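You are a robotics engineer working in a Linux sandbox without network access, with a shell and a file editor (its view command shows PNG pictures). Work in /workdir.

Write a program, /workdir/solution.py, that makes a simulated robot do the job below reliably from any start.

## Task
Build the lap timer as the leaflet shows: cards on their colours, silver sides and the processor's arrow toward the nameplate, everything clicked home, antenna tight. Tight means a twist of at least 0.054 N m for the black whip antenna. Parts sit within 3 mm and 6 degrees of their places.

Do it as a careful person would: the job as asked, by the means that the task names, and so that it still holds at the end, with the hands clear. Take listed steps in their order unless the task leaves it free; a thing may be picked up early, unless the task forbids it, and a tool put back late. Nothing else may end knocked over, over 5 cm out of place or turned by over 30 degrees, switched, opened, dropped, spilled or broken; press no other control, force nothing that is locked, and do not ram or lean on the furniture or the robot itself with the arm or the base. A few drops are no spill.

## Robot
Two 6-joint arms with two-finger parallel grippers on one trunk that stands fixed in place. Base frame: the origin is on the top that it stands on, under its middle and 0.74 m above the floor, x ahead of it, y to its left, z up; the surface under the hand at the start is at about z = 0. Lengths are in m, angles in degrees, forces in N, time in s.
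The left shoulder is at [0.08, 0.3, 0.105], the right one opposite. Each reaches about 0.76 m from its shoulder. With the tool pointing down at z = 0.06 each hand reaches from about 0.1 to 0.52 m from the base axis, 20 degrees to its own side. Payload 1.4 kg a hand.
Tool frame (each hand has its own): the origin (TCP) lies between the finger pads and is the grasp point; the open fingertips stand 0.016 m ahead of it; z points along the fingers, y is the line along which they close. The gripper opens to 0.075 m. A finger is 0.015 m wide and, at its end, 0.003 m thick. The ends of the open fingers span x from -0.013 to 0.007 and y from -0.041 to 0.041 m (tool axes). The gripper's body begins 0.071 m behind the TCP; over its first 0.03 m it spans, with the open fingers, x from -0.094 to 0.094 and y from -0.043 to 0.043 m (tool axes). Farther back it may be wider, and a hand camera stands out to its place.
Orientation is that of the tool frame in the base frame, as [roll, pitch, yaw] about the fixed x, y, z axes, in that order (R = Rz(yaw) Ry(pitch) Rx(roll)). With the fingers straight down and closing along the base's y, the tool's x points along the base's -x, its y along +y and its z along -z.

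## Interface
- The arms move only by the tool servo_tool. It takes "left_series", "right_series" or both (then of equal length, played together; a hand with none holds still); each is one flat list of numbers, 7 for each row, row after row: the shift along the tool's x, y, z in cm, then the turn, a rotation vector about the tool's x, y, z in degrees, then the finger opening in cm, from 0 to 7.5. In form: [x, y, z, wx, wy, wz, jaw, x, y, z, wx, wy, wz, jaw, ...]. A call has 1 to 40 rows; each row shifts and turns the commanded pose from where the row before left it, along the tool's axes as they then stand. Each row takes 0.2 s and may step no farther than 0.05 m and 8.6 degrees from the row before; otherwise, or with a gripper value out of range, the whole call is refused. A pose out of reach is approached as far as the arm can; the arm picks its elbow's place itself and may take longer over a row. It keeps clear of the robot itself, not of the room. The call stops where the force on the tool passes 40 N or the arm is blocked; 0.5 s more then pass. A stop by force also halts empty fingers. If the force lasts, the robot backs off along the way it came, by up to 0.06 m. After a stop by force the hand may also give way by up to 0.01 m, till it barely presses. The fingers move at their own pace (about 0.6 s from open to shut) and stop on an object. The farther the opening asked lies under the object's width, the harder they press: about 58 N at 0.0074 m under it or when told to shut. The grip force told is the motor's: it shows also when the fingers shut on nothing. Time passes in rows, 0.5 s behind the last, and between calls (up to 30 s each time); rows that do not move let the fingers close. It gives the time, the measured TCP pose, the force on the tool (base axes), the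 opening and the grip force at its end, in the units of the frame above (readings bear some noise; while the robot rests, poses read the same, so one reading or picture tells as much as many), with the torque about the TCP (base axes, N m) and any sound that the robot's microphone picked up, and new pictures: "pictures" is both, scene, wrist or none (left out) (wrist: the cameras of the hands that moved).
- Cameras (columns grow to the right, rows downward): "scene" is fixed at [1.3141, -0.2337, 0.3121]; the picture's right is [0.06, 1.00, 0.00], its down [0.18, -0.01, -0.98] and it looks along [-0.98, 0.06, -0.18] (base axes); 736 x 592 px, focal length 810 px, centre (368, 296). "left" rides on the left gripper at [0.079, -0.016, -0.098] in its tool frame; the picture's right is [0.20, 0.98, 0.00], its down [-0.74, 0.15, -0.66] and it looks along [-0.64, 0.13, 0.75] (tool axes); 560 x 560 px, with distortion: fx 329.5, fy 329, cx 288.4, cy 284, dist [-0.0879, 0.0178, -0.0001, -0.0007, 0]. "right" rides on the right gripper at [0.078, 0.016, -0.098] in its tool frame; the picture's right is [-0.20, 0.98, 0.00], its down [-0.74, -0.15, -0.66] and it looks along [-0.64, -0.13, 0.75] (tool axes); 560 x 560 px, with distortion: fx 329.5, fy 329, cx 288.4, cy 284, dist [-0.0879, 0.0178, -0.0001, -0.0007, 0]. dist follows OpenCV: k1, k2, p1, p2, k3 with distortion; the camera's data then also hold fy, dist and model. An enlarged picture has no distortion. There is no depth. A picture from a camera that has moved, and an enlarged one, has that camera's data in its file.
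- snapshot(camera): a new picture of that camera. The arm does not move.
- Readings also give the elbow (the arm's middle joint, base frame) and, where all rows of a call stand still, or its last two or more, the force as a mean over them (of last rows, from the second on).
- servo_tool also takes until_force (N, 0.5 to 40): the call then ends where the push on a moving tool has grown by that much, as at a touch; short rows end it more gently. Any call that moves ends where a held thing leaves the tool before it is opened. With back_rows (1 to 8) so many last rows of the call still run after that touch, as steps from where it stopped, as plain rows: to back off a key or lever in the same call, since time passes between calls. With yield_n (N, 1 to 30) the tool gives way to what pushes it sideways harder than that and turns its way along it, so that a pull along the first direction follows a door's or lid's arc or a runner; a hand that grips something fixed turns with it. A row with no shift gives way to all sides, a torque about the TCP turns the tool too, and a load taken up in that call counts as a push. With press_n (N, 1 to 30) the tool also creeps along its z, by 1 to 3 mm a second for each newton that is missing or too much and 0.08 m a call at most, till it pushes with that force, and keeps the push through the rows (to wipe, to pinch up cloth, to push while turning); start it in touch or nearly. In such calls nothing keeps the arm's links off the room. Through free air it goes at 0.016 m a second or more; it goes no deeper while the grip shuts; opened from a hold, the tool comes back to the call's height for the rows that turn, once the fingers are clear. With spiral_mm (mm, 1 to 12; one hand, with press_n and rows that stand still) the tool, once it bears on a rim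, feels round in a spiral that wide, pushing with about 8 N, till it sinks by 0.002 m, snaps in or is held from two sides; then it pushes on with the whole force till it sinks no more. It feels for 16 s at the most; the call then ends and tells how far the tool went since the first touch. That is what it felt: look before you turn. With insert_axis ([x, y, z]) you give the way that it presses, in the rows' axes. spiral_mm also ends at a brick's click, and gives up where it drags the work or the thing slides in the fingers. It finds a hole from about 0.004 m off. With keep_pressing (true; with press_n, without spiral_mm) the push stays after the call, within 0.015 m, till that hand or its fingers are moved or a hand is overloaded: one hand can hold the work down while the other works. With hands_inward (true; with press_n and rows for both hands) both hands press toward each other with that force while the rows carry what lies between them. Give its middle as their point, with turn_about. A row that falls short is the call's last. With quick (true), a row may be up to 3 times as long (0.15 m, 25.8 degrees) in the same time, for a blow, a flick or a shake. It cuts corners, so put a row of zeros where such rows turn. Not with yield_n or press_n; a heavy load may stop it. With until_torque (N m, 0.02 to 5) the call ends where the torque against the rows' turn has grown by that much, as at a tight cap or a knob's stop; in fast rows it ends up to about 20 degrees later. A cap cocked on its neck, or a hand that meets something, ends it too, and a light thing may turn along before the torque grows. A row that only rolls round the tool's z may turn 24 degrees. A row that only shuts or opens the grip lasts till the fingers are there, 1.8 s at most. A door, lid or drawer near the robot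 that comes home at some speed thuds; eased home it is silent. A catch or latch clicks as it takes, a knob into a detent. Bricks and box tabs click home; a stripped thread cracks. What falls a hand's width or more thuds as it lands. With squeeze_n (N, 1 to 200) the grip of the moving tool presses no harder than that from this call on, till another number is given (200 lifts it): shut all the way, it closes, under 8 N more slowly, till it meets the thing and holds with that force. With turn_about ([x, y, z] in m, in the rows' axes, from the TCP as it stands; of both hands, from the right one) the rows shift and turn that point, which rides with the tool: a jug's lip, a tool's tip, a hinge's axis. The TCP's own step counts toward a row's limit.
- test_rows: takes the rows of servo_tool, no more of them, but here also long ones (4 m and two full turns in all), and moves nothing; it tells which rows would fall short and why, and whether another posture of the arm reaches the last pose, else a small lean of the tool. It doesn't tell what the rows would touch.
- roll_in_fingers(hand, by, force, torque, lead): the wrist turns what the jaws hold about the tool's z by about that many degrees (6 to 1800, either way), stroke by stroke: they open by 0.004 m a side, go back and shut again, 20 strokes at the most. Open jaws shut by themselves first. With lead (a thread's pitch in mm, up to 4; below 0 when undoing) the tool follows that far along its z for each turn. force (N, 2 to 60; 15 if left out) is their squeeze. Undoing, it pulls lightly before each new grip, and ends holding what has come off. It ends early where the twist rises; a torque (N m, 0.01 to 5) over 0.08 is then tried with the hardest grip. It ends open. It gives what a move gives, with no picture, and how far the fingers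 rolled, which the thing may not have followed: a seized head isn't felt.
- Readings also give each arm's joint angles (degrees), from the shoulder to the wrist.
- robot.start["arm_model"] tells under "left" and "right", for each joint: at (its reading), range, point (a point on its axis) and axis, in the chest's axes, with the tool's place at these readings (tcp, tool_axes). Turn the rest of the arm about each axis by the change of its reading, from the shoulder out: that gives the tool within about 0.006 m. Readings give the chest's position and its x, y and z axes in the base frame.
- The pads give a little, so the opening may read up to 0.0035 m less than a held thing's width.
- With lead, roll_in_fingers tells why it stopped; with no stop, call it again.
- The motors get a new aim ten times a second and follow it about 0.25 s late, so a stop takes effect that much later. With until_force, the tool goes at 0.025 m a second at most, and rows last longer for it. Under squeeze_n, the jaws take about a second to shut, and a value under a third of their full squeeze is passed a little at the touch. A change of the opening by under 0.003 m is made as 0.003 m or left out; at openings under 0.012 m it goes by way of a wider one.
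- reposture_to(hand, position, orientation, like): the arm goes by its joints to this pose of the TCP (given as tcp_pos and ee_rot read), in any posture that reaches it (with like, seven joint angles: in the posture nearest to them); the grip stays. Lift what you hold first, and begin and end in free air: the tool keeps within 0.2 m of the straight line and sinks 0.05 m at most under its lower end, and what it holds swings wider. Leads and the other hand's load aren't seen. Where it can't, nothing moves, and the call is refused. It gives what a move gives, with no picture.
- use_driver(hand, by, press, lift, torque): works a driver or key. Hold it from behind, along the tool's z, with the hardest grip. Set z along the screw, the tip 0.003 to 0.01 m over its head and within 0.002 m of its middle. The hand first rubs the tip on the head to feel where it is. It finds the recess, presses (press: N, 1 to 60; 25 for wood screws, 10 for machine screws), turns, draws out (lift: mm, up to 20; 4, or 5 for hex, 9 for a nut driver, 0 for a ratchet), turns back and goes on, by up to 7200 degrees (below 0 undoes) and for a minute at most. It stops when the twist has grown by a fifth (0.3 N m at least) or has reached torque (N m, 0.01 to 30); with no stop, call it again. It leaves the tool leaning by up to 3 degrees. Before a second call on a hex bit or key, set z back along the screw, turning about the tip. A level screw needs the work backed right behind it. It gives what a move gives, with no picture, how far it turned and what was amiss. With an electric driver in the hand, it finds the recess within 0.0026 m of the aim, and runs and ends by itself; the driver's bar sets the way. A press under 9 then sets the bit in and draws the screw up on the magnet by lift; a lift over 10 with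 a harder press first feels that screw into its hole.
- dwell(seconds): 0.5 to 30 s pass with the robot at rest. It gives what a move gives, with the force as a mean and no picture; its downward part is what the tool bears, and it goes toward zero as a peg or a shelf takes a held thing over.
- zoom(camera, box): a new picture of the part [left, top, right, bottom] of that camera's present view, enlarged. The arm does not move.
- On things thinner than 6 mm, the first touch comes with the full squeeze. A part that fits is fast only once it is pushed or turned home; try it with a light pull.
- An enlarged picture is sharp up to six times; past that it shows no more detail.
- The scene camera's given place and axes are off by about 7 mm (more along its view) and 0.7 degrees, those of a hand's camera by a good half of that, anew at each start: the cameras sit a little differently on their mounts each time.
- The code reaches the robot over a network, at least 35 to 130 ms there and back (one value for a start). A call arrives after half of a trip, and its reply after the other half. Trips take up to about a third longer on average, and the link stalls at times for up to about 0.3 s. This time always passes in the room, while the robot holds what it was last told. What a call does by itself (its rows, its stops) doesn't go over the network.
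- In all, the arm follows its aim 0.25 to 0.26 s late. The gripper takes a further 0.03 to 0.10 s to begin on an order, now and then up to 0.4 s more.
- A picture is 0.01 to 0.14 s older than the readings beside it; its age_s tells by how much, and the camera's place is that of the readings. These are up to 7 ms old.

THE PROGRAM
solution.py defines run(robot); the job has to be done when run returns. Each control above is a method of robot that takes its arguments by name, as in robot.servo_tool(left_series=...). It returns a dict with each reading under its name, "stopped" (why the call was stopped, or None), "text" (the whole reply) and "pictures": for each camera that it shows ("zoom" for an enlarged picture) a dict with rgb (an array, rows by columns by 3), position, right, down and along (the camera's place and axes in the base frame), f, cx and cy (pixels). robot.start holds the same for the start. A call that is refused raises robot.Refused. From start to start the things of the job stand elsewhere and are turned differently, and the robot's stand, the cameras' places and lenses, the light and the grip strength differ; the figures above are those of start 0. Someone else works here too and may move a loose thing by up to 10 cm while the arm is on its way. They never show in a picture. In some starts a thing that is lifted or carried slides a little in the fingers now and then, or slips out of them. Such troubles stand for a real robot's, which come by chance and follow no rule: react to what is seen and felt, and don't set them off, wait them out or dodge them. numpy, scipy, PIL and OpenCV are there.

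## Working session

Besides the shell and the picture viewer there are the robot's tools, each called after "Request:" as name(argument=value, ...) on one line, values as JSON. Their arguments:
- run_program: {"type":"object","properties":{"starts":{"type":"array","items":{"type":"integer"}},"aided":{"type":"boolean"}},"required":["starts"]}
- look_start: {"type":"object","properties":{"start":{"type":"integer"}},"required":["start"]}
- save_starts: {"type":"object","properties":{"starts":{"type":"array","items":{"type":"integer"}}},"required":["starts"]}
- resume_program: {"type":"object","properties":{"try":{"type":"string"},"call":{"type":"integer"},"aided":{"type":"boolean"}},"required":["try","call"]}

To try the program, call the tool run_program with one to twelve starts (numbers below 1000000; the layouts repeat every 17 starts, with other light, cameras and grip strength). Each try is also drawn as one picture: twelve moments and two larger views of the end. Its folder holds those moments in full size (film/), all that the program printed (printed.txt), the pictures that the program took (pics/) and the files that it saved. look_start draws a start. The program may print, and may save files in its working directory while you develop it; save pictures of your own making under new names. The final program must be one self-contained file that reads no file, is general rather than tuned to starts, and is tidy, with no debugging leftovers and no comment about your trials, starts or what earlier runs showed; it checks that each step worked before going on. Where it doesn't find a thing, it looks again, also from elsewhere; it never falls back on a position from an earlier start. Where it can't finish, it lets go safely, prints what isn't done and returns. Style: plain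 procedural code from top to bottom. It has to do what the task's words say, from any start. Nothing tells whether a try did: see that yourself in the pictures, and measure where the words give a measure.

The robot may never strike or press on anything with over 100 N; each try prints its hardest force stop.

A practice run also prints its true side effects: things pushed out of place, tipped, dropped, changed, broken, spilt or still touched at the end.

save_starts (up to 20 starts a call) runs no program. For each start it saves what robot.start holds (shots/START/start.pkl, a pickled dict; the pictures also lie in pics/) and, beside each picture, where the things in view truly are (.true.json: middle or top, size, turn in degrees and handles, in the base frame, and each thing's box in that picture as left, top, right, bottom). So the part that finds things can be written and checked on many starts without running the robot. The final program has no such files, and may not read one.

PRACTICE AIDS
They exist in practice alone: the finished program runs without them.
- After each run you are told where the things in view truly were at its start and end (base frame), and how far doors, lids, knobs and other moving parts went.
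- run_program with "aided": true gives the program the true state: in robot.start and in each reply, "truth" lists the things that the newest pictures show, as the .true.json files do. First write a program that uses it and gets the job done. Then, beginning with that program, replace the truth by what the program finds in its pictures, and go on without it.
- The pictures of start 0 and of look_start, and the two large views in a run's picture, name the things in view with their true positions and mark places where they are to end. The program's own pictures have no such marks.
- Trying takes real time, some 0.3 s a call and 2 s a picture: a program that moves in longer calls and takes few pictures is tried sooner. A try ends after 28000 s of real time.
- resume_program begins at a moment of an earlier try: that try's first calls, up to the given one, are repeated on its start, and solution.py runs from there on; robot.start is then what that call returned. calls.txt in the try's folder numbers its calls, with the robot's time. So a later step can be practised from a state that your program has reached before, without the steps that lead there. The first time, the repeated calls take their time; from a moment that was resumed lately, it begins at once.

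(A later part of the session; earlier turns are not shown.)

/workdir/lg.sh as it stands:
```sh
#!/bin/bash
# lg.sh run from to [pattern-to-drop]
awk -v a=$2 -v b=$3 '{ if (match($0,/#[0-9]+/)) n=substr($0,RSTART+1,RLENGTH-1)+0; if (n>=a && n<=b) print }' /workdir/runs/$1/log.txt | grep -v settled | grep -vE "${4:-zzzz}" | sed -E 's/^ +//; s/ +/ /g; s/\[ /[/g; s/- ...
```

Request:
run_program(starts=[42,110,95,112,96,113,47,49,100,101,97,41], aided=true)

```text
start 42: the program ran to its end; ended at 415 s after 339 calls; force stops 0; side effects: none; picture: runs/037_start42/film.png
truly, at the start (base frame, m): timer base middle [0.494, 0.046, 0.015], turned -5.0 degrees; red receiver card middle [0.256, -0.198, 0.025], turned 27.0 degrees; blue receiver card middle [0.345, -0.152, 0.025], turned 27.0 degrees; green receiver card middle [0.301, -0.175, 0.025], turned 27.0 degrees; yellow receiver card middle [0.212, -0.222, 0.025], turned 27.0 degrees; purple processor board middle [0.442, -0.124, 0.01], turned 20.0 degrees; clear cover middle [0.534, -0.133, 0.035], turned 83.0 degrees; orange log stick middle [0.252, -0.022, 0.03], turned 4.0 degrees; black whip antenna middle [0.19, -0.026, 0.059], turned 94.0 degrees; receiver stand middle [0.278, -0.187, 0.007], turned 27.0 degrees; hex driver middle [0.126, 0.48, 0.009], turned -179.0 degrees; hex driver middle [0.126, 0.52, 0.009], turned 180.0 degrees; leaflet middle [0.576, 0.24, 0.133], turned 1.0 degrees; small parts stand middle [0.257, -0.021, 0.009], turned 4.0 degrees
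truly, at the end (base frame, m): timer base middle [0.333, -0.298, 0.015], turned 38.0 degrees; red receiver card middle [0.267, -0.326, 0.042], turned 38.0 degrees; blue receiver card middle [0.303, -0.297, 0.042], turned 38.0 degrees; green receiver card middle [0.29, -0.356, 0.042], turned 38.0 degrees; yellow receiver card middle [0.326, -0.327, 0.042], turned 39.0 degrees; purple processor board middle [0.245, 0.164, 0.01], turned 63.0 degrees; clear cover middle [0.621, -0.353, 0.035], turned -3.0 degrees; orange log stick middle [0.252, -0.022, 0.03], turned 4.0 degrees; black whip antenna middle [0.19, -0.026, 0.059], turned 94.0 degrees; hex driver middle [0.126, 0.48, 0.009], turned -179.0 degrees; hex driver middle [0.126, 0.52, 0.009], turned 180.0 degrees; receiver stand middle [0.278, -0.187, 0.007], turned 27.0 degrees; leaflet middle [0.576, 0.24, 0.133], turned 1.0 degrees; small parts stand middle [0.257, -0.021, 0.009], turned 4.0 degrees
truly, parts that move: electric screwdriver chuck turns from 0 (shut) to 360 (open) degrees: -0 at the start, -0 to -0 on the way, -0 at the end
[187] The red card is home.
[224] The blue card is home.
[265] The yellow card is home.
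[305] The green card is home.
[320] processor: the fingers have lost their hold
[328] processor: no way to move the processor
[328] processor: no way to move the processor
[328] processor: no way to move the processor
[333] processor: no way to move the processor
[333] processor: no way to move the processor
[333] processor: no way to move the processor
[333] processor: no way to move the processor
[337] processor: no way to move the processor
[337] processor: no way to move the processor
[337] processor: no way to move the processor
[337] processor: no way to move the processor
[339] Not done: processor, cover, log stick, antenna
calls 339 cpu 57

start 110: the program ran to its end; ended at 755 s after 606 calls; force stops 0; side effects: none; picture: runs/037_start110/film.png
truly, at the start (base frame, m): timer base middle [0.494, 0.046, 0.015], turned -5.0 degrees; red receiver card middle [0.256, -0.198, 0.025], turned 27.0 degrees; blue receiver card middle [0.345, -0.152, 0.025], turned 27.0 degrees; green receiver card middle [0.301, -0.175, 0.025], turned 27.0 degrees; yellow receiver card middle [0.212, -0.222, 0.025], turned 27.0 degrees; purple processor board middle [0.442, -0.124, 0.01], turned 20.0 degrees; clear cover middle [0.534, -0.133, 0.035], turned 83.0 degrees; orange log stick middle [0.252, -0.022, 0.03], turned 4.0 degrees; black whip antenna middle [0.19, -0.026, 0.059], turned 94.0 degrees; receiver stand middle [0.278, -0.187, 0.007], turned 27.0 degrees; hex driver middle [0.126, 0.48, 0.009], turned -179.0 degrees; hex driver middle [0.126, 0.52, 0.009], turned 180.0 degrees; leaflet middle [0.576, 0.24, 0.133], turned 1.0 degrees; small parts stand middle [0.257, -0.021, 0.009], turned 4.0 degrees
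truly, at the end (base frame, m): timer base middle [0.346, -0.288, 0.015], turned 38.0 degrees; red receiver card middle [0.279, -0.316, 0.042], turned 38.0 degrees; blue receiver card middle [0.316, -0.287, 0.042], turned 38.0 degrees; green receiver card middle [0.303, -0.346, 0.042], turned 38.0 degrees; yellow receiver card middle [0.338, -0.318, 0.042], turned 38.0 degrees; purple processor board middle [0.366, -0.272, 0.034], turned 38.0 degrees; clear cover middle [0.328, -0.302, 0.051], turned 38.0 degrees; orange log stick middle [0.426, -0.258, 0.04], turned 38.0 degrees; black whip antenna middle [0.395, -0.219, 0.072], turned 128.0 degrees; hex driver middle [0.126, 0.48, 0.009], turned -179.0 degrees; hex driver middle [0.126, 0.52, 0.009], turned 180.0 degrees; receiver stand middle [0.278, -0.187, 0.007], turned 27.0 degrees; leaflet middle [0.576, 0.24, 0.133], turned 1.0 degrees; small parts stand middle [0.257, -0.021, 0.009], turned 4.0 degrees
truly, parts that move: electric screwdriver chuck turns from 0 (shut) to 360 (open) degrees: -0 at the start, -0 to -0 on the way, -0 at the end
[104] red card: the base is not where it was
[189] The red card is home.
[231] The blue card is home.
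[274] The yellow card is home.
[322] The green card is home.
[392] The processor is home.
[438] The cover is home.
[476] The log stick is home.
[603] The antenna is home.
[606] The lap timer is built.
calls 606 cpu 90

start 95: the program ran to its end; ended at 754 s after 572 calls; force stops 0; side effects: none; picture: runs/037_start95/film.png
truly, at the start (base frame, m): timer base middle [0.467, 0.031, 0.015], turned 10.0 degrees; red receiver card middle [0.301, -0.133, 0.025], turned 30.0 degrees; blue receiver card middle [0.388, -0.083, 0.025], turned 30.0 degrees; green receiver card middle [0.344, -0.108, 0.025], turned 30.0 degrees; yellow receiver card middle [0.258, -0.158, 0.025], turned 30.0 degrees; purple processor board middle [0.482, -0.122, 0.01], turned -83.0 degrees; clear cover middle [0.695, -0.113, 0.035], turned -50.0 degrees; orange log stick middle [0.203, 0.082, 0.03], turned 36.0 degrees; black whip antenna middle [0.152, 0.045, 0.059], turned 126.0 degrees; receiver stand middle [0.323, -0.12, 0.007], turned 30.0 degrees; leaflet middle [0.586, 0.27, 0.133], turned 11.0 degrees; small parts stand middle [0.207, 0.085, 0.009], turned 36.0 degrees
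truly, at the end (base frame, m): timer base middle [0.386, -0.263, 0.015], turned -96.0 degrees; red receiver card middle [0.412, -0.195, 0.042], turned -96.0 degrees; blue receiver card middle [0.407, -0.241, 0.042], turned -95.0 degrees; green receiver card middle [0.374, -0.191, 0.042], turned -96.0 degrees; yellow receiver card middle [0.369, -0.237, 0.042], turned -96.0 degrees; purple processor board middle [0.383, -0.289, 0.034], turned -96.0 degrees; clear cover middle [0.388, -0.24, 0.051], turned -97.0 degrees; orange log stick middle [0.351, -0.341, 0.04], turned -95.0 degrees; black whip antenna middle [0.401, -0.346, 0.072], turned -2.0 degrees; leaflet middle [0.586, 0.27, 0.133], turned 11.0 degrees; small parts stand middle [0.207, 0.085, 0.009], turned 36.0 degrees; receiver stand middle [0.322, -0.12, 0.007], turned 30.0 degrees
truly, parts that move: electric screwdriver chuck turns from 0 (shut) to 360 (open) degrees: -0 at the start, -0 to -0 on the way, -0 at the end
[182] The red card is home.
[221] The blue card is home.
[255] The yellow card is home.
[296] The green card is home.
[334] The processor is home.
[404] The cover is home.
[445] The log stick is home.
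[569] The antenna is home.
[572] The lap timer is built.
calls 572 cpu 112

start 112: the program ran to its end; ended at 735 s after 582 calls; force stops 0; side effects: none; picture: runs/037_start112/film.png
truly, at the start (base frame, m): timer base middle [0.467, 0.031, 0.015], turned 10.0 degrees; red receiver card middle [0.301, -0.133, 0.025], turned 30.0 degrees; blue receiver card middle [0.388, -0.083, 0.025], turned 30.0 degrees; green receiver card middle [0.344, -0.108, 0.025], turned 30.0 degrees; yellow receiver card middle [0.258, -0.158, 0.025], turned 30.0 degrees; purple processor board middle [0.482, -0.122, 0.01], turned -83.0 degrees; clear cover middle [0.695, -0.113, 0.035], turned -50.0 degrees; orange log stick middle [0.203, 0.082, 0.03], turned 36.0 degrees; black whip antenna middle [0.152, 0.045, 0.059], turned 126.0 degrees; receiver stand middle [0.323, -0.12, 0.007], turned 30.0 degrees; leaflet middle [0.586, 0.27, 0.133], turned 11.0 degrees; small parts stand middle [0.207, 0.085, 0.009], turned 36.0 degrees
truly, at the end (base frame, m): timer base middle [0.35, -0.274, 0.015], turned 40.0 degrees; red receiver card middle [0.285, -0.304, 0.042], turned 39.0 degrees; blue receiver card middle [0.32, -0.274, 0.042], turned 40.0 degrees; green receiver card middle [0.309, -0.333, 0.042], turned 39.0 degrees; yellow receiver card middle [0.344, -0.303, 0.042], turned 40.0 degrees; purple processor board middle [0.37, -0.257, 0.034], turned 40.0 degrees; clear cover middle [0.333, -0.288, 0.051], turned -140.0 degrees; orange log stick middle [0.429, -0.242, 0.04], turned 40.0 degrees; black whip antenna middle [0.397, -0.203, 0.072], turned 131.0 degrees; leaflet middle [0.586, 0.27, 0.133], turned 11.0 degrees; small parts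 stand middle [0.207, 0.085, 0.009], turned 36.0 degrees; receiver stand middle [0.322, -0.12, 0.007], turned 29.0 degrees
truly, parts that move: electric screwdriver chuck turns from 0 (shut) to 360 (open) degrees: -0 at the start, -0 to -0 on the way, -0 at the end
[52] red card: the processor is not where it was
[188] The red card is home.
[230] The blue card is home.
[273] The yellow card is home.
[311] The green card is home.
[352] The processor is home.
[419] The cover is home.
[464] The log stick is home.
[579] The antenna is home.
[582] The lap timer is built.
calls 582 cpu 92

start 96: the program ran to its end; ended at 606 s after 478 calls; force stops 0; side effects: none; picture: runs/037_start96/film.png
truly, at the start (base frame, m): timer base middle [0.288, -0.185, 0.015], turned -114.0 degrees; red receiver card middle [0.103, 0.069, 0.025], turned -82.0 degrees; blue receiver card middle [0.116, -0.03, 0.025], turned -82.0 degrees; green receiver card middle [0.109, 0.02, 0.025], turned -82.0 degrees; yellow receiver card middle [0.096, 0.119, 0.025], turned -82.0 degrees; purple processor board middle [0.291, -0.017, 0.01], turned -161.0 degrees; clear cover middle [0.181, -0.527, 0.035], turned -53.0 degrees; orange log stick middle [0.35, 0.126, 0.03], turned -84.0 degrees; black whip antenna middle [0.343, 0.189, 0.059], turned 6.0 degrees; leaflet middle [0.546, -0.197, 0.133], turned -83.0 degrees; small parts stand middle [0.35, 0.121, 0.009], turned -84.0 degrees; receiver stand middle [0.106, 0.045, 0.007], turned -82.0 degrees; wire reel middle [0.63, -0.62, 0.013], turned -10.0 degrees
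truly, at the end (base frame, m): timer base middle [0.296, -0.191, 0.015], turned -111.0 degrees; red receiver card middle [0.339, -0.132, 0.042], turned -111.0 degrees; blue receiver card middle [0.323, -0.175, 0.042], turned -111.0 degrees; green receiver card middle [0.303, -0.119, 0.042], turned -111.0 degrees; yellow receiver card middle [0.287, -0.161, 0.042], turned -111.0 degrees; purple processor board middle [0.287, -0.215, 0.034], turned -111.0 degrees; clear cover middle [0.304, -0.169, 0.051], turned 69.0 degrees; orange log stick middle [0.243, -0.257, 0.04], turned -112.0 degrees; black whip antenna middle [0.29, -0.275, 0.072], turned -15.0 degrees; small parts stand middle [0.35, 0.121, 0.009], turned -84.0 degrees; leaflet middle [0.546, -0.197, 0.133], turned -83.0 degrees; receiver stand middle [0.106, 0.044, 0.007], turned -82.0 degrees
[95] The red card is home.
[136] The blue card is home.
[175] The yellow card is home.
[216] The green card is home.
[256] The processor is home.
[299] The cover is home.
[346] The log stick is home.
[475] The antenna is home.
[478] The lap timer is built.
calls 478 cpu 98

start 113: the program ran to its end; ended at 582 s after 472 calls; force stops 0; side effects: none; picture: runs/037_start113/film.png
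truly, at the start (base frame, m): timer base middle [0.288, -0.185, 0.015], turned -114.0 degrees; red receiver card middle [0.103, 0.069, 0.025], turned -82.0 degrees; blue receiver card middle [0.116, -0.03, 0.025], turned -82.0 degrees; green receiver card middle [0.109, 0.02, 0.025], turned -82.0 degrees; yellow receiver card middle [0.096, 0.119, 0.025], turned -82.0 degrees; purple processor board middle [0.291, -0.017, 0.01], turned -161.0 degrees; clear cover middle [0.181, -0.527, 0.035], turned -53.0 degrees; black whip antenna middle [0.343, 0.189, 0.059], turned 6.0 degrees; leaflet middle [0.546, -0.197, 0.133], turned -83.0 degrees; small parts stand middle [0.35, 0.121, 0.009], turned -84.0 degrees; receiver stand middle [0.106, 0.045, 0.007], turned -82.0 degrees; wire reel middle [0.63, -0.62, 0.013], turned -10.0 degrees
truly, at the end (base frame, m): timer base middle [0.289, -0.187, 0.015], turned -116.0 degrees; red receiver card middle [0.337, -0.132, 0.042], turned -116.0 degrees; blue receiver card middle [0.317, -0.173, 0.042], turned -116.0 degrees; green receiver card middle [0.303, -0.115, 0.042], turned -115.0 degrees; yellow receiver card middle [0.283, -0.157, 0.042], turned -115.0 degrees; purple processor board middle [0.278, -0.21, 0.034], turned -115.0 degrees; clear cover middle [0.299, -0.166, 0.051], turned 64.0 degrees; orange log stick middle [0.231, -0.249, 0.04], turned -116.0 degrees; black whip antenna middle [0.276, -0.27, 0.072], turned -17.0 degrees; small parts stand middle [0.35, 0.121, 0.009], turned -84.0 degrees; leaflet middle [0.546, -0.197, 0.133], turned -83.0 degrees; receiver stand middle [0.106, 0.043, 0.007], turned -82.0 degrees
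[87] The red card is home.
[130] The blue card is home.
[172] The yellow card is home.
[211] The green card is home.
[252] The processor is home.
[296] The cover is home.
[342] The log stick is home.
[469] The antenna is home.
[472] The lap timer is built.
calls 472 cpu 94

start 47: the program ran to its end; ended at 745 s after 589 calls; force stops 0; side effects: none; picture: runs/037_start47/film.png
truly, at the start (base frame, m): timer base middle [0.457, 0.016, 0.015], turned -174.0 degrees; red receiver card middle [0.327, -0.203, 0.025], turned 17.0 degrees; blue receiver card middle [0.422, -0.173, 0.025], turned 17.0 degrees; green receiver card middle [0.375, -0.188, 0.025], turned 17.0 degrees; yellow receiver card middle [0.279, -0.218, 0.025], turned 17.0 degrees; purple processor board middle [0.25, 0.12, 0.01], turned -89.0 degrees; clear cover middle [0.658, -0.132, 0.035], turned 73.0 degrees; orange log stick middle [0.209, 0.024, 0.03], turned 1.0 degrees; black whip antenna middle [0.146, 0.023, 0.059], turned 91.0 degrees; receiver stand middle [0.351, -0.196, 0.007], turned 17.0 degrees; leaflet middle [0.574, 0.224, 0.133], turned -8.0 degrees; small parts stand middle [0.214, 0.024, 0.009], turned 1.0 degrees
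truly, at the end (base frame, m): timer base middle [0.243, -0.084, 0.015], turned 6.0 degrees; red receiver card middle [0.171, -0.073, 0.042], turned 6.0 degrees; blue receiver card middle [0.216, -0.068, 0.042], turned 6.0 degrees; green receiver card middle [0.175, -0.111, 0.042], turned 7.0 degrees; yellow receiver card middle [0.221, -0.106, 0.043], turned 6.0 degrees; purple processor board middle [0.269, -0.081, 0.034], turned 6.0 degrees; clear cover middle [0.22, -0.087, 0.051], turned 6.0 degrees; orange log stick middle [0.326, -0.101, 0.04], turned 7.0 degrees; black whip antenna middle [0.321, -0.051, 0.072], turned 98.0 degrees; receiver stand middle [0.35, -0.196, 0.007], turned 17.0 degrees; leaflet middle [0.574, 0.224, 0.133], turned -8.0 degrees; small parts stand middle [0.214, 0.023, 0.009], turned 1.0 degrees
truly, parts that move: electric screwdriver chuck turns from 0 (shut) to 360 (open) degrees: -0 at the start, -0 to -0 on the way, -0 at the end
[168] The red card is home.
[217] The blue card is home.
[259] The yellow card is home.
[304] The green card is home.
[348] The processor is home.
[413] The cover is home.
[455] The log stick is home.
[586] The antenna is home.
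[589] The lap timer is built.
calls 589 cpu 114

start 49: the program ran to its end; ended at 740 s after 570 calls; force stops 0; side effects: none; picture: runs/037_start49/film.png
truly, at the start (base frame, m): timer base middle [0.499, -0.143, 0.015], turned 45.0 degrees; red receiver card middle [0.214, -0.163, 0.025], turned 8.0 degrees; blue receiver card middle [0.313, -0.149, 0.025], turned 8.0 degrees; green receiver card middle [0.264, -0.156, 0.025], turned 8.0 degrees; yellow receiver card middle [0.165, -0.17, 0.025], turned 8.0 degrees; purple processor board middle [0.59, 0.015, 0.01], turned 3.0 degrees; clear cover middle [0.739, -0.052, 0.035], turned 164.0 degrees; orange log stick middle [0.266, -0.033, 0.03], turned -6.0 degrees; black whip antenna middle [0.203, -0.027, 0.059], turned 84.0 degrees; leaflet middle [0.554, 0.173, 0.133], turned 1.0 degrees; receiver stand middle [0.239, -0.16, 0.007], turned 8.0 degrees; small parts stand middle [0.271, -0.034, 0.009], turned -6.0 degrees; hex driver middle [0.126, 0.56, 0.009], turned 180.0 degrees
truly, at the end (base frame, m): timer base middle [0.344, -0.275, 0.015], turned 45.0 degrees; red receiver card middle [0.281, -0.311, 0.042], turned 45.0 degrees; blue receiver card middle [0.314, -0.278, 0.042], turned 45.0 degrees; green receiver card middle [0.308, -0.338, 0.042], turned 45.0 degrees; yellow receiver card middle [0.34, -0.305, 0.042], turned 45.0 degrees; purple processor board middle [0.362, -0.257, 0.034], turned 45.0 degrees; clear cover middle [0.327, -0.291, 0.051], turned -135.0 degrees; orange log stick middle [0.419, -0.236, 0.04], turned 45.0 degrees; black whip antenna middle [0.384, -0.201, 0.072], turned 135.0 degrees; leaflet middle [0.554, 0.173, 0.133],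 turned 1.0 degrees; receiver stand middle [0.238, -0.161, 0.007], turned 8.0 degrees; hex driver middle [0.126, 0.56, 0.009], turned 180.0 degrees; small parts stand middle [0.271, -0.035, 0.009], turned -6.0 degrees
[112] The red card is home.
[154] The blue card is home.
[198] The yellow card is home.
[238] The green card is home.
[307] The processor is home.
[404] The cover is home.
[444] The log stick is home.
[567] The antenna is home.
[570] The lap timer is built.
calls 570 cpu 85

start 100: the program ran to its end; ended at 649 s after 538 calls; force stops 0; side effects: none; picture: runs/037_start100/film.png
truly, at the start (base frame, m): timer base middle [0.499, -0.143, 0.015], turned 45.0 degrees; red receiver card middle [0.214, -0.163, 0.025], turned 8.0 degrees; blue receiver card middle [0.313, -0.149, 0.025], turned 8.0 degrees; green receiver card middle [0.264, -0.156, 0.025], turned 8.0 degrees; yellow receiver card middle [0.165, -0.17, 0.025], turned 8.0 degrees; purple processor board middle [0.59, 0.015, 0.01], turned 3.0 degrees; clear cover middle [0.739, -0.052, 0.035], turned 164.0 degrees; orange log stick middle [0.266, -0.033, 0.03], turned -6.0 degrees; black whip antenna middle [0.203, -0.027, 0.059], turned 84.0 degrees; leaflet middle [0.554, 0.173, 0.133], turned 1.0 degrees; receiver stand middle [0.239, -0.16, 0.007], turned 8.0 degrees; small parts stand middle [0.271, -0.034, 0.009], turned -6.0 degrees
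truly, at the end (base frame, m): timer base middle [0.336, -0.273, 0.015], turned 48.0 degrees; red receiver card middle [0.275, -0.313, 0.042], turned 48.0 degrees; blue receiver card middle [0.306, -0.278, 0.042], turned 48.0 degrees; green receiver card middle [0.303, -0.338, 0.042], turned 48.0 degrees; yellow receiver card middle [0.334, -0.304, 0.042], turned 48.0 degrees; purple processor board middle [0.354, -0.254, 0.034], turned 48.0 degrees; clear cover middle [0.321, -0.29, 0.051], turned -132.0 degrees; orange log stick middle [0.41, -0.231, 0.04], turned 48.0 degrees; black whip antenna middle [0.373, -0.197, 0.072], turned 138.0 degrees; leaflet middle [0.554, 0.173, 0.133], turned 1.0 degrees; receiver stand middle [0.238, -0.16, 0.007], turned 8.0 degrees; small parts stand middle [0.27, -0.034, 0.009], turned -6.0 degrees
[113] The red card is home.
[154] The blue card is home.
[195] The yellow card is home.
[231] The green card is home.
[294] The processor is home.
[371] The cover is home.
[420] The log stick is home.
[535] The antenna is home.
[538] The lap timer is built.
calls 538 cpu 69

start 101: the program ran to its end; ended at 631 s after 502 calls; force stops 0; side effects: none; picture: runs/037_start101/film.png
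truly, at the start (base frame, m): timer base middle [0.518, -0.217, 0.015], turned 7.0 degrees; red receiver card middle [0.225, -0.151, 0.025], turned -2.0 degrees; blue receiver card middle [0.325, -0.155, 0.025], turned -2.0 degrees; green receiver card middle [0.275, -0.153, 0.025], turned -2.0 degrees; yellow receiver card middle [0.175, -0.149, 0.025], turned -2.0 degrees; purple processor board middle [0.346, -0.041, 0.016], turned -170.0 degrees; clear cover middle [0.763, -0.069, 0.035], turned -104.0 degrees; orange log stick middle [0.243, -0.006, 0.03], turned 0.0 degrees; black whip antenna middle [0.18, -0.006, 0.059], turned 90.0 degrees; leaflet middle [0.549, 0.198, 0.133], turned 17.0 degrees; receiver stand middle [0.25, -0.152, 0.007], turned -2.0 degrees; small parts stand middle [0.248, -0.006, 0.009], turned 0.0 degrees
truly, at the end (base frame, m): timer base middle [0.363, -0.302, 0.015], turned 40.0 degrees; red receiver card middle [0.297, -0.333, 0.042], turned 40.0 degrees; blue receiver card middle [0.332, -0.303, 0.042], turned 40.0 degrees; green receiver card middle [0.321, -0.362, 0.042], turned 40.0 degrees; yellow receiver card middle [0.357, -0.332, 0.042], turned 40.0 degrees; purple processor board middle [0.383, -0.285, 0.034], turned 40.0 degrees; clear cover middle [0.345, -0.317, 0.051], turned 40.0 degrees; orange log stick middle [0.441, -0.27, 0.04], turned 40.0 degrees; black whip antenna middle [0.409, -0.231, 0.072], turned 127.0 degrees; leaflet middle [0.549, 0.198, 0.133], turned 17.0 degrees; receiver stand middle [0.249, -0.152, 0.007], turned -2.0 degrees; small parts stand middle [0.248, -0.006, 0.009], turned 0.0 degrees
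[108] The red card is home.
[149] The blue card is home.
[186] The yellow card is home.
[223] The green card is home.
[259] The processor is home.
[342] The cover is home.
[383] The log stick is home.
[499] The antenna is home.
[502] The lap timer is built.
calls 502 cpu 61

start 97: the program ran to its end; ended at 721 s after 545 calls; force stops 0; side effects: none; picture: runs/037_start97/film.png
truly, at the start (base frame, m): timer base middle [0.539, -0.025, 0.015], turned 88.0 degrees; red receiver card middle [0.171, -0.101, 0.025], turned -9.0 degrees; blue receiver card middle [0.269, -0.117, 0.025], turned -9.0 degrees; green receiver card middle [0.22, -0.109, 0.025], turned -9.0 degrees; yellow receiver card middle [0.121, -0.093, 0.025], turned -9.0 degrees; purple processor board middle [0.378, 0.079, 0.01], turned 75.0 degrees; clear cover middle [0.759, -0.098, 0.035], turned 63.0 degrees; orange log stick middle [0.195, 0.123, 0.03], turned 1.0 degrees; black whip antenna middle [0.132, 0.122, 0.059], turned 91.0 degrees; leaflet middle [0.558, 0.278, 0.133], turned 7.0 degrees; small parts stand middle [0.2, 0.123, 0.009], turned 1.0 degrees; receiver stand middle [0.195, -0.105, 0.007], turned -9.0 degrees
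truly, at the end (base frame, m): timer base middle [0.388, -0.243, 0.015], turned 91.0 degrees; red receiver card middle [0.37, -0.314, 0.043], turned 91.0 degrees; blue receiver card middle [0.37, -0.267, 0.042], turned 91.0 degrees; green receiver card middle [0.408, -0.313, 0.042], turned 91.0 degrees; yellow receiver card middle [0.408, -0.267, 0.042], turned 91.0 degrees; purple processor board middle [0.388, -0.217, 0.034], turned 91.0 degrees; clear cover middle [0.389, -0.266, 0.051], turned 90.0 degrees; orange log stick middle [0.414, -0.162, 0.04], turned 91.0 degrees; black whip antenna middle [0.364, -0.162, 0.072], turned -176.0 degrees; leaflet middle [0.558, 0.278, 0.133], turned 7.0 degrees; small parts stand middle [0.2, 0.123, 0.009], turned 1.0 degrees; receiver stand middle [0.195, -0.106, 0.007], turned -8.0 degrees
truly, parts that move: electric screwdriver chuck turns from 0 (shut) to 360 (open) degrees: -0 at the start, -0 to -0 on the way, -0 at the end
[114] The red card is home.
[167] The blue card is home.
[207] The yellow card is home.
[247] The green card is home.
[293] The processor is home.
[380] The cover is home.
[424] The log stick is home.
[542] The antenna is home.
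[545] The lap timer is built.
calls 545 cpu 73

start 41: the program ran to its end; ended at 672 s after 548 calls; force stops 0; side effects: none; picture: runs/037_start41/film.png
truly, at the start (base frame, m): timer base middle [0.745, -0.085, 0.015], turned 45.0 degrees; red receiver card middle [0.271, -0.148, 0.025], turned -14.0 degrees; blue receiver card middle [0.368, -0.172, 0.025], turned -14.0 degrees; green receiver card middle [0.319, -0.16, 0.025], turned -14.0 degrees; yellow receiver card middle [0.222, -0.136, 0.025], turned -14.0 degrees; purple processor board middle [0.114, 0.076, 0.01], turned 76.0 degrees; clear cover middle [0.496, -0.211, 0.035], turned -129.0 degrees; orange log stick middle [0.295, -0.025, 0.03], turned 12.0 degrees; black whip antenna middle [0.233, -0.039, 0.059], turned 102.0 degrees; leaflet middle [0.507, 0.192, 0.133], turned 9.0 degrees; receiver stand middle [0.295, -0.154, 0.007], turned -14.0 degrees; small parts stand middle [0.3, -0.024, 0.009], turned 12.0 degrees
truly, at the end (base frame, m): timer base middle [0.331, -0.307, 0.015], turned 11.0 degrees; red receiver card middle [0.258, -0.301, 0.042], turned 11.0 degrees; blue receiver card middle [0.304, -0.293, 0.042], turned 10.0 degrees; green receiver card middle [0.265, -0.339, 0.042], turned 10.0 degrees; yellow receiver card middle [0.311, -0.33, 0.042], turned 11.0 degrees; purple processor board middle [0.356, -0.302, 0.034], turned 11.0 degrees; clear cover middle [0.308, -0.311, 0.051], turned -169.0 degrees; orange log stick middle [0.415, -0.318, 0.04], turned 11.0 degrees; black whip antenna middle [0.406, -0.269, 0.072], turned 106.0 degrees; leaflet middle [0.507, 0.192, 0.133], turned 9.0 degrees; receiver stand middle [0.294,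 -0.157, 0.007], turned -14.0 degrees; small parts stand middle [0.299, -0.024, 0.009], turned 12.0 degrees
[169] The red card is home.
[208] The blue card is home.
[249] The yellow card is home.
[289] The green card is home.
[329] The processor is home.
[373] The cover is home.
[419] The log stick is home.
[545] The antenna is home.
[548] The lap timer is built.
calls 548 cpu 68
```

```bash
cd /workdir; ./lg.sh 037_start42 305 340 | cut -c1-185; ls runs/037_start42 | grep -E '^v03[0-3]|^s3' | tr '\n' ' '
```

```text
#305 look green card d2 dr0.15 q 0.83 OK [-0.1 0.2 0.2 -0.1 -0.2 0 ] | inbase est [-70.1 -19 42.7] true [-69.6 -19.2 42 ] yaw -0.0/0.0 tilt 0.3/1
PRINT The green card is home.
>move_part ('processor', True) @305
>plan_move processor 
grasp [-1.3 6 30.4] lean 7 z[1.3 0 -9.9] w36 -> table (230,124,0 h166 s0)
>grip processor 
>travel (256,85,72 h-87 s162) 
#306 t370 2r [-1.9 -0.7 -22.1 4.5 -3.9 -0.3] j52 -> (284,-360,119 h-142 s170) g52.0 F[-0.6 0.3 -1.7] Mz-0.01 sl22 
#307 t373 15r [-409.8 248.4 119.3 -15.5 -10.9 -53.3] j52 -> (250,86,74 h-88 s165) g52.0 F[2 1.3 0.1] Mz0.06 sl30 
#308 t374 2r [-1.5 1.4 1.8 -0.5 -0.4 -0.4] j52 -> (250,90,73 h-87 s164) g52.0 F[0.1 0.1 -0.1] Mz0.00 sl30 
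#309 look processor d5 dr1.00 q 0.25 0.63 0.40 0.63 OK [-7.9 -5.6 4.7 -0.3 0 0.6] | err [9 0.7 0 ] yaw -0.3 tilt 25.0/25
#310 t376 3r [-5.2 7 16.8 -0.2 -0.1 -0.8] j52 -> (242,98,59 h-86 s164) g52.0 F[-0.5 -0.3 1.5] Mz0.03 sl33 
#311 look processor d1 dr0.69 q 0.64 0.65 0.33 0.65 OK [-0.1 -0.6 -0.4 0 0 0.1] | err [9.2 0.5 0 ] yaw -0.2 tilt 25.0/25
>close_in processor 
#312 t378 4r [-1.3 -0.1 23.5 0.2 0.2 0.1] j52 -> (242,106,38 h-86 s164) g52.0 F[0.1 -1.5 0.9] Mz0.00 sl35 
#313 look processor d1 dr0.51 q 0.74 0.74 0.33 0.74 OK [0 0.6 0 0.1 0 -0.1] | err [9.4 0.4 0 ] yaw -0.3 tilt 25.0/25
#314 t379 2r [0.5 -1.1 0.8 0.4 0 0.2] j52 -> (242,107,37 h-86 s164) g52.0 F[-0.2 -0.3 0.3] Mz0.01 sl36 
#315 look processor d1 dr0.32 q 0.73 0.73 0.31 0.73 OK [-0.1 -0.1 0 0.1 0 -0.1] | err [9.5 0.3 0 ] yaw -0.5 tilt 25.0/25
#316 t381 1r [0 0 0 0 0 0] j0 -> (242,107,36 h-86 s164) g35.2 F[0.9 0.3 2 ] Mz0.03 sl36 
>lift processor 
#317 t383 6r [-4.3 -0.6 -15.4 0 0 0 ] j0 -> (242,105,44 h-86 s165) g35.2 F[-2.3 -6.1 -2 ] Mz-0.01 sl34 
#318 t384 3r [-3.9 -0.4 -14.5 0 0 0 ] j0 -> (242,104,58 h-86 s165) g35.2 F[0.7 2.1 -0.8] Mz0.00 sl31 
#319 look processor d2 dr0.31 q 0.89 0.91 0.89 0.82 OK [0.7 0.6 0.6 -0.3 1.6 -0.5] | inbase est [181 381 32.3] true [171.7 377.3 32 ] yaw -124.4/-123.0 tilt 25.9/24
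>plan_move processor 
grasp [-2.5 6 29 ] lean 9 z[1.6 0.1 -9.9] w36 -> table (469,-107,0 h108 s0)
>put processor 
>travel (464,-112,59 h109 s171) 
#320 t387 4r [-31.6 -6.5 -91.4 6.3 -11.3 -1.4] j0 -> (242,104,155 h-84 s152) g0.0 F[0.4 0.3 0.6] Mz-0.02 sl31 stopped in row 4 (right hand): the held thing left the tool; the commanded 
PRINT processor: the fingers have lost their hold
>back_off 
>let_go 
#321 t388 1r [0 0 0 0 0 0] j14 -> (242,104,155 h-84 s152) g13.9 F[0.8 0.5 0.3] Mz0.01 sl30 
#322 t389 4r [0.5 -0.6 -18 0 0 0 ] j14 -> (240,96,166 h-84 s153) g13.9 F[-0.2 0.9 -0.7] Mz-0.03 sl28 
#323 t391 3r [-4.9 -2 -22.7 0 0 0 ] j14 -> (238,89,189 h-84 s153) g13.9 F[-1.1 -0.5 -1 ] Mz-0.02 sl23 
>search @323
>travel (163,-18,270 h-110 s147) 
#324 t392 5r [55 55.7 -129.7 4.6 -4.6 22.7] j0 -> (164,-10,275 h-110 s146) g0.0 F[1 -1.2 0.1] Mz0.07 sl14 
#325 t393 2r [5.8 2.2 2.3 0.4 1 0.1] j0 -> (160,-15,269 h-110 s148) g0.0 F[0.2 -0.6 -1.4] Mz0.06 sl13 
#326 look leaflet d4 dr1.00 q 0.57 0.57 0.70 0.70 0.70 0.70 0.69 OK [-3.7 1.8 9.2 1.8 0.6 0.2] | err [16.6 -16.2 -0.5] yaw -1.4 tilt 0.0/0
#328 find processor q 0.84 0.77 0.49 0.50 FOUND (259,158,20 h62 s180) | err [14.4 -5.6 0 ] yaw -1.5 tilt 180.0/180
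>move_part ('processor', True) @328
>plan_move processor 
PRINT processor: no way to move the processor
>back_off 
>move_part ('processor', True) @328
>plan_move processor 
PRINT processor: no way to move the processor
>back_off 
>move_part ('processor', True) @328
>plan_move processor 
PRINT processor: no way to move the processor
>back_off 
>search @328
>travel (163,-18,270 h-110 s147) 
#329 t398 1r [-1.7 -0.7 0.1 -0.2 -0.6 0.1] j0 -> (161,-15,270 h-110 s148) g0.0 F[-0.9 4.5 5.6] Mz-0.06 sl13 
#330 t399 2r [-1 0.9 0.7 -0.2 -0.1 0 ] j0 -> (160,-14,269 h-110 s147) g0.0 F[0.6 1.1 1.6] Mz0.02 sl14 
#331 look leaflet d4 dr1.00 q 0.59 0.58 0.70 0.70 0.70 0.70 0.70 OK [-3.1 3.2 9 1.9 0.6 -0.3] | err [15.9 -16.7 -0.5] yaw -1.4 tilt 0.0/0
#333 find processor q 0.85 0.78 0.36 0.46 FOUND (259,157,20 h62 s180) | err [13.8 -6.7 0 ] yaw -1.4 tilt 180.0/180
>move_part ('processor', True) @333
>plan_move processor 
PRINT processor: no way to move the processor
>back_off 
>move_part ('processor', True) @333
>plan_move processor 
PRINT processor: no way to move the processor
>back_off 
>move_part ('processor', True) @333
>plan_move processor 
PRINT processor: no way to move the processor
>back_off 
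>move_part ('processor', True) @333
>plan_move processor 
PRINT processor: no way to move the processor
>back_off 
>search @333
>travel (163,-18,270 h-110 s147) 
#334 t405 2r [0.1 -1.1 -0.1 -0.1 -0.1 0 ] j0 -> (160,-13,269 h-110 s147) g0.0 F[0.1 1.4 1.1] Mz-0.03 sl14 
#335 look leaflet d4 dr1.00 q 0.58 0.57 0.70 0.70 0.69 0.69 0.69 OK [-0.4 1.5 8.3 1.7 0.7 -0.7] | err [15.8 -17 -0.5] yaw -1.4 tilt 0.0/0
#337 find processor q 0.85 0.77 0.46 0.47 FOUND (259,157,20 h62 s180) | err [13.7 -6.9 0 ] yaw -1.5 tilt 180.0/180
>move_part ('processor', True) @337
>plan_move processor 
PRINT processor: no way to move the processor
>back_off 
>move_part ('processor', True) @337
>plan_move processor 
PRINT processor: no way to move the processor
>back_off 
>move_part ('processor', True) @337
>plan_move processor 
PRINT processor: no way to move the processor
>back_off 
>move_part ('processor', True) @337
>plan_move processor 
PRINT processor: no way to move the processor
>back_off 
>withdraw 
>travel (241,-385,180 h155 s166) 
#338 t414 16r [137.2 -421.2 30.3 37.9 17.5 87.5] j0 -> (249,-386,184 h154 s165) g0.0 F[1.5 1.8 -0.6] Mz0.08 sl11 
#339 t415 2r [3.3 0.7 -1.2 -0.1 0.5 0.2] j0 -> (247,-384,184 h154 s165) g0.0 F[0.8 0.1 1.9] Mz-0.02 sl11 
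PRINT Not done: processor, cover, log stick, antenna
s303.pkl s305.pkl s323.pkl s328.pkl s333.pkl s337.pkl v0304_base.jpg v0305_greencard.jpg v0309_processor.jpg v0311_processor.jpg v0313_processor.jpg v0315_processor.jpg v0319_processor.jpg v0326_leaflet.jpg v0328_fprocessor.jpg v0331_leaflet.jpg v0333_fprocessor.jpg v0335_leaflet.jpg v0337_fprocessor.jpg 
```

```bash
cd /workdir/src; wc -l *.py | tail -30; cat c_motion.py
```

```text
   386 a_geometry.py
   390 b_vision.py
   219 c_motion.py
   206 d_plan.py
   151 dbg.py
   356 e_steps.py
     6 ed.py
  1557 main.py
     9 probe.py
    19 t_cal.py
    45 t_card.py
    60 t_chain.py
    13 t_click.py
    16 t_cmp.py
    15 t_cover.py
    29 t_dims.py
    28 t_find.py
    62 t_fit.py
    28 t_hand.py
    30 t_hand2.py
    10 t_map.py
    84 t_plan.py
    19 t_rect.py
    17 t_seq.py
    45 t_survey.py
     6 t_when.py
    16 t_wire.py
  3822 total
# --------------------------------------------------------------------------------------- moving

RISES = np.array([(0, -up - near, near, 0, 0, 0) for up, near in
                  ((0, 0), (6, 0), (13, 0), (24, 0), (4, 12), (13, 12), (6, 28), (20, 28))])


def carried(w):
    return next(iter(riders(w, 'hand')), None)


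def send(w, rows, **options):
    """Plays rows; raises where the arm runs into something or the fingers lose what they hold."""
    for first in range(0, len(rows), 40):
        w.reply = w.robot.servo_tool(right_series=np.round(rows[first:first + 40], 4).ravel().tolist(), **options)
        move, w.reading = twist(inv(w.reading) @ read_pose(w.reply)), read_pose(w.reply)
        w.clicked |= 'snap' in w.reply.get('heard', '')
        w.drift = max(w.drift, min(1, w.drift + 4 * norm(move[:3]) + norm(move[3:]) / 60))
        if w.width and w.reply['right_finger_gap'] < 0.35 * w.width:
            name, w.width = carried(w), 0
            if name:
                assign(w, name, 'table', level(pose_of(w, name)))
                w.lost.add(name)
            raise RuntimeError('the fingers have lost their hold')
        if w.reply['stopped'] and not options:
            raise RuntimeError(w.reply['stopped'])


def rows_along(w, path, step):
    """The rows that take the tool along some true poses, in steps of at most this length."""
    readings, rows = corrected(np.array(path), inv(w.error)), []
    for a, b in zip(readings, readings[1:]):
        move = twist(inv(a) @ b)
        count = 1 + int(max(norm(move[:3]) / step, norm(move[3:]) / min(8.3, 400 * step)))
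        marks = [untwist(move * i / count) for i in range(count + 1)]
        rows += [[*twist(inv(c) @ d) * (100, 100, 100, 1, 1, 1), 100 * w.jaw] for c, d in zip(marks, marks[1:])]
    return rows


def line(w, T, step=0.012):
    send(w, rows_along(w, [tool_pose(w), T, T], step))


def stand_still(w, count, **options):
    send(w, [[0, 0, 0, 0, 0, 0, 100 * w.jaw]] * count, **options)


def set_jaw(w, opening):
    w.jaw = min(opening, 0.075)
    stand_still(w, 1)


def arm_balls(w, q):
    """Forearm, hand and load as balls, at the joint angles q."""
    tool = tool_at(q)
    balls = [forearm_balls(q), hand_balls(tool, w.jaw)]
    if carried(w):
        balls.append(placed(tool @ w.local[carried(w)], specks(grid(SHAPES[carried(w)], 0.03))))
    return np.concatenate(balls, -2)


def travel(w, T):
    """Goes to a pose through free air, rising and drawing in on the way as far as the things around ask."""
    start, goal = joints(tool_pose(w)), joints(T)
    routes = np.array([(start, start + a, goal + b, goal) for a in RISES for b in RISES])
    marks = np.r_[np.arange(0, 1, 1 / 6), np.arange(1, 2, 1 / 18), np.linspace(2, 3, 7)]
    blend = np.maximum(0, 1 - np.abs(marks[:, None] - np.arange(4)))
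    balls = arm_balls(w, blend @ routes)
    gaps = np.minimum(clearance(balls, surroundings(w, carried(w)), 0.04), headroom(balls))
    lengths = norm(np.diff(balls[..., :3], axis=1), axis=-1).max(-1)
    toll = 1 + 60 * (1 - gaps / 0.04)**2 + 500 * (gaps < 0.005)
    best = np.argmin((lengths * (toll[:, 1:] + toll[:, :-1])).sum(1))
    if gaps[best, 6:].min() < min(0, gaps[best, 0]) - 4 * MM:
        raise RuntimeError('there is no free way for the hand')
    for a, b in zip(routes[best], routes[best, 1:]):
        if np.abs(b - a).max() > 0.5:
            a = joints(tool_pose(w))
            path = tool_at(np.linspace(a, b, 2 + int(np.abs(b - a).max() / (4 if carried(w) else 6))))
            send(w, rows_along(w, path, 0.03 if carried(w) else 0.045))
    line(w, T)


def wiggle(w, radius, **options):
    """Leads the tool once round a level circle."""
    circle = np.r_[[(0, 0)], spin(Z, np.arange(0, 360, 52))[:, :2, 0], [(0, 0)]]
    send(w, rows_along(w, shift(*circle.T * radius) @ tool_pose(w), 0.01), **options)


def lower(w, T, radius=0.0):
    """Sinks gently to a pose or onto what is in the way, and takes back the depth that the arm could not follow."""
    line(w, T, 0.003)
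    if radius:
        wiggle(w, radius)
    line(w, shift(z=max(0, tool_pose(w)[2, 3] - T[2, 3])) @ tool_pose(w), 0.005)


def let_go(w):
    """Opens the fingers a little and draws them back."""
    w.width = 0
    set_jaw(w, max(w.jaw, w.reply['right_finger_gap'] + 0.014 * (w.jaw == 0)))
    line(w, within_reach(tool_pose(w) @ shift(z=-0.018)), 0.008)
    line(w, within_reach(shift(z=0.012) @ tool_pose(w) @ shift(z=-0.012)))


# ------------------------------------------------------------------------------------ searching

LOOKOUTS = np.array([shift(*SHOULDER[:2]) @ spin(Z, bearing) @ shift(out, 0, up) @ downward(0, lean)
                     for out, up, lean, bearings in ((0.2, 0.18, 14, (-25, 15, 50, 80)), (0.3, 0.27, 33, (70, 40, 10, -25)),
                                                     (0.25, 0.23, 22, (-45, -5, 30, 62)), (0.36, 0.3, 45, (55, 25, -5)),
                                                     (0.16, 0.16, 3, (-20, 20, 60)))
                     for bearing in bearings])
CELL, MAP_CORNER, MAP_SIZE = 0.005, np.array([-0.1, -0.8]), (220, 260)


def calibrate(w):
    """Finds how the camera sits on the hand, from where it sees the open fingers against the bare table."""
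    w.jaw, best, mount = 0.075, 0, w.mount
    for T in LOOKOUTS[[1, 2, 3, 5, 0]]:
        travel(w, T)
        tool, fingers = tool_pose(w), hand_shape(w.reply['right_finger_gap'])
        tips = [SimpleNamespace(points=s.points, planes=s.planes, paint='black') for s in fingers[:4]]
        view = picture(w, apply(tool, corners(tips)), 0.015)
        for depth in np.arange(-21, 22, 3) * MM:
            start, _ = slide(view, shift(*view.camera[:3, 2] * depth) @ tool, tips, view.hand[4:], 0.012)
            seen, quality = fit(view, start, tips, view.hand[4:], start, np.diag([4 * MM] * 3 + [0.3] * 3))
            if quality > best:
                best, mount = quality, inv(seen) @ tool @ w.mount
        if best > 0.68:
            break
    w.mount = mount


def in_sight(w, name):
    seen = middle(name, inv(tool_pose(w) @ w.mount) @ pose_of(w, name))
    across, down = seen[:2] / max(seen[2], 1e-3)
    return abs(across) < 0.8 and -0.8 < down < min(0.4, abs(across) - 0.15)


def look_around(w):
    """Measures the large things in sight anew, and looks for those that are missing."""
    for name in FLAT[::-1]:
        if name not in w.lost and in_sight(w, name):
            look(w, name, 4 * MM)
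    view = picture(w)
    for name in [name for name in SHAPES if name in w.lost]:
        view.camera = tool_pose(w) @ w.mount
        if find(w, name, view):
            w.lost.remove(name)
    return view


def search(w):
    """Looks for what is missing, first from near where it last was, then from everywhere else."""
    if not carried(w):
        w.jaw = 0
    w.error, w.drift = w.usual_error, max(w.drift, 1)
    last = next((pose_of(w, name) for name in w.lost if name in w.carrier), tool_pose(w))
    aims = apply(LOOKOUTS, np.array([(-0.04, 0, 0.19)]))[:, 0]
    for T in LOOKOUTS[np.argsort(norm(aims[:, :2] - last[:2, 3], axis=1))]:
        travel(w, T)
        look_around(w)
        if not w.lost:
            return
    raise LookupError('cannot find the ' + ', the '.join(sorted(w.lost)))


def cells(points):
    return np.clip(np.round((points[..., :2] - MAP_CORNER) / CELL), 0, np.array(MAP_SIZE) - 1).astype(np.int32)


def room_map(solids, blocked):
    """For each cell of the table, the distance to the nearest solid or blocked cell; negative within them."""
    taken = blocked.astype(np.uint8)
    for s in solids:
        cv2.fillConvexPoly(taken, cv2.convexHull(cells(s.points)[:, ::-1].copy()), 1)
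    return CELL * (ndimage.distance_transform_edt(taken == 0) - ndimage.distance_transform_edt(taken))


def room(distances, poses, name):
    """How far a thing at each of these poses keeps from everything in a room map."""
    points = grid(SHAPES[name], 0.025)
    if name == 'base':
        points = points[points[:, 2] == 0]
    index = cells(apply(poses, points))
    return distances[index[..., 0], index[..., 1]].min(-1)


def survey(w):
    """Finds all things, and marks where the table ends or something unknown lies on it."""
    w.jaw, views = 0, []
    for T in LOOKOUTS[:8]:
        travel(w, T)
        views.append(look_around(w))
    w.usual_error = w.error
    if w.lost:
        search(w)
    points = np.c_[np.indices(MAP_SIZE).reshape(2, -1).T * CELL + MAP_CORNER, np.zeros(np.prod(MAP_SIZE))]
    bare = np.zeros(len(points), bool)
    for view in views:
        view.camera = corrected(view.reading, w.error) @ w.mount
        seen = apply(inv(view.camera), points)
        pixels = project(view, seen)
        inside = np.flatnonzero((seen[:, 2] > 0.05) & ((pixels > 0) & (pixels < len(view.rgb) - 1)).all(1))
        inside = inside[cast(view, backdrop(view, surroundings(w)), pixels[inside])[0] < 0]
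        column, row = pixels[inside].astype(int).T
        bare[inside] |= view.maps['light'][row, column] > -0.5
    apart = room_map(surroundings(w), np.zeros(MAP_SIZE)) > 0.02
    w.blocked = ndimage.binary_opening(~bare.reshape(MAP_SIZE) & apart, np.ones((4, 4)))


def inspect(w, name):
    """Measures a thing, after what carries it; raises if it is not there."""
    on_table = w.carrier[name] == 'table'
    if w.carrier[name] in FLAT:
        inspect(w, w.carrier[name])
    if not look(w, name, 5 * MM if on_table else 1.5 * MM) and not look(w, name, 15 * MM if on_table else 6 * MM):
        w.lost.add(name)
        raise RuntimeError(f'the {name} is not where it was')
```

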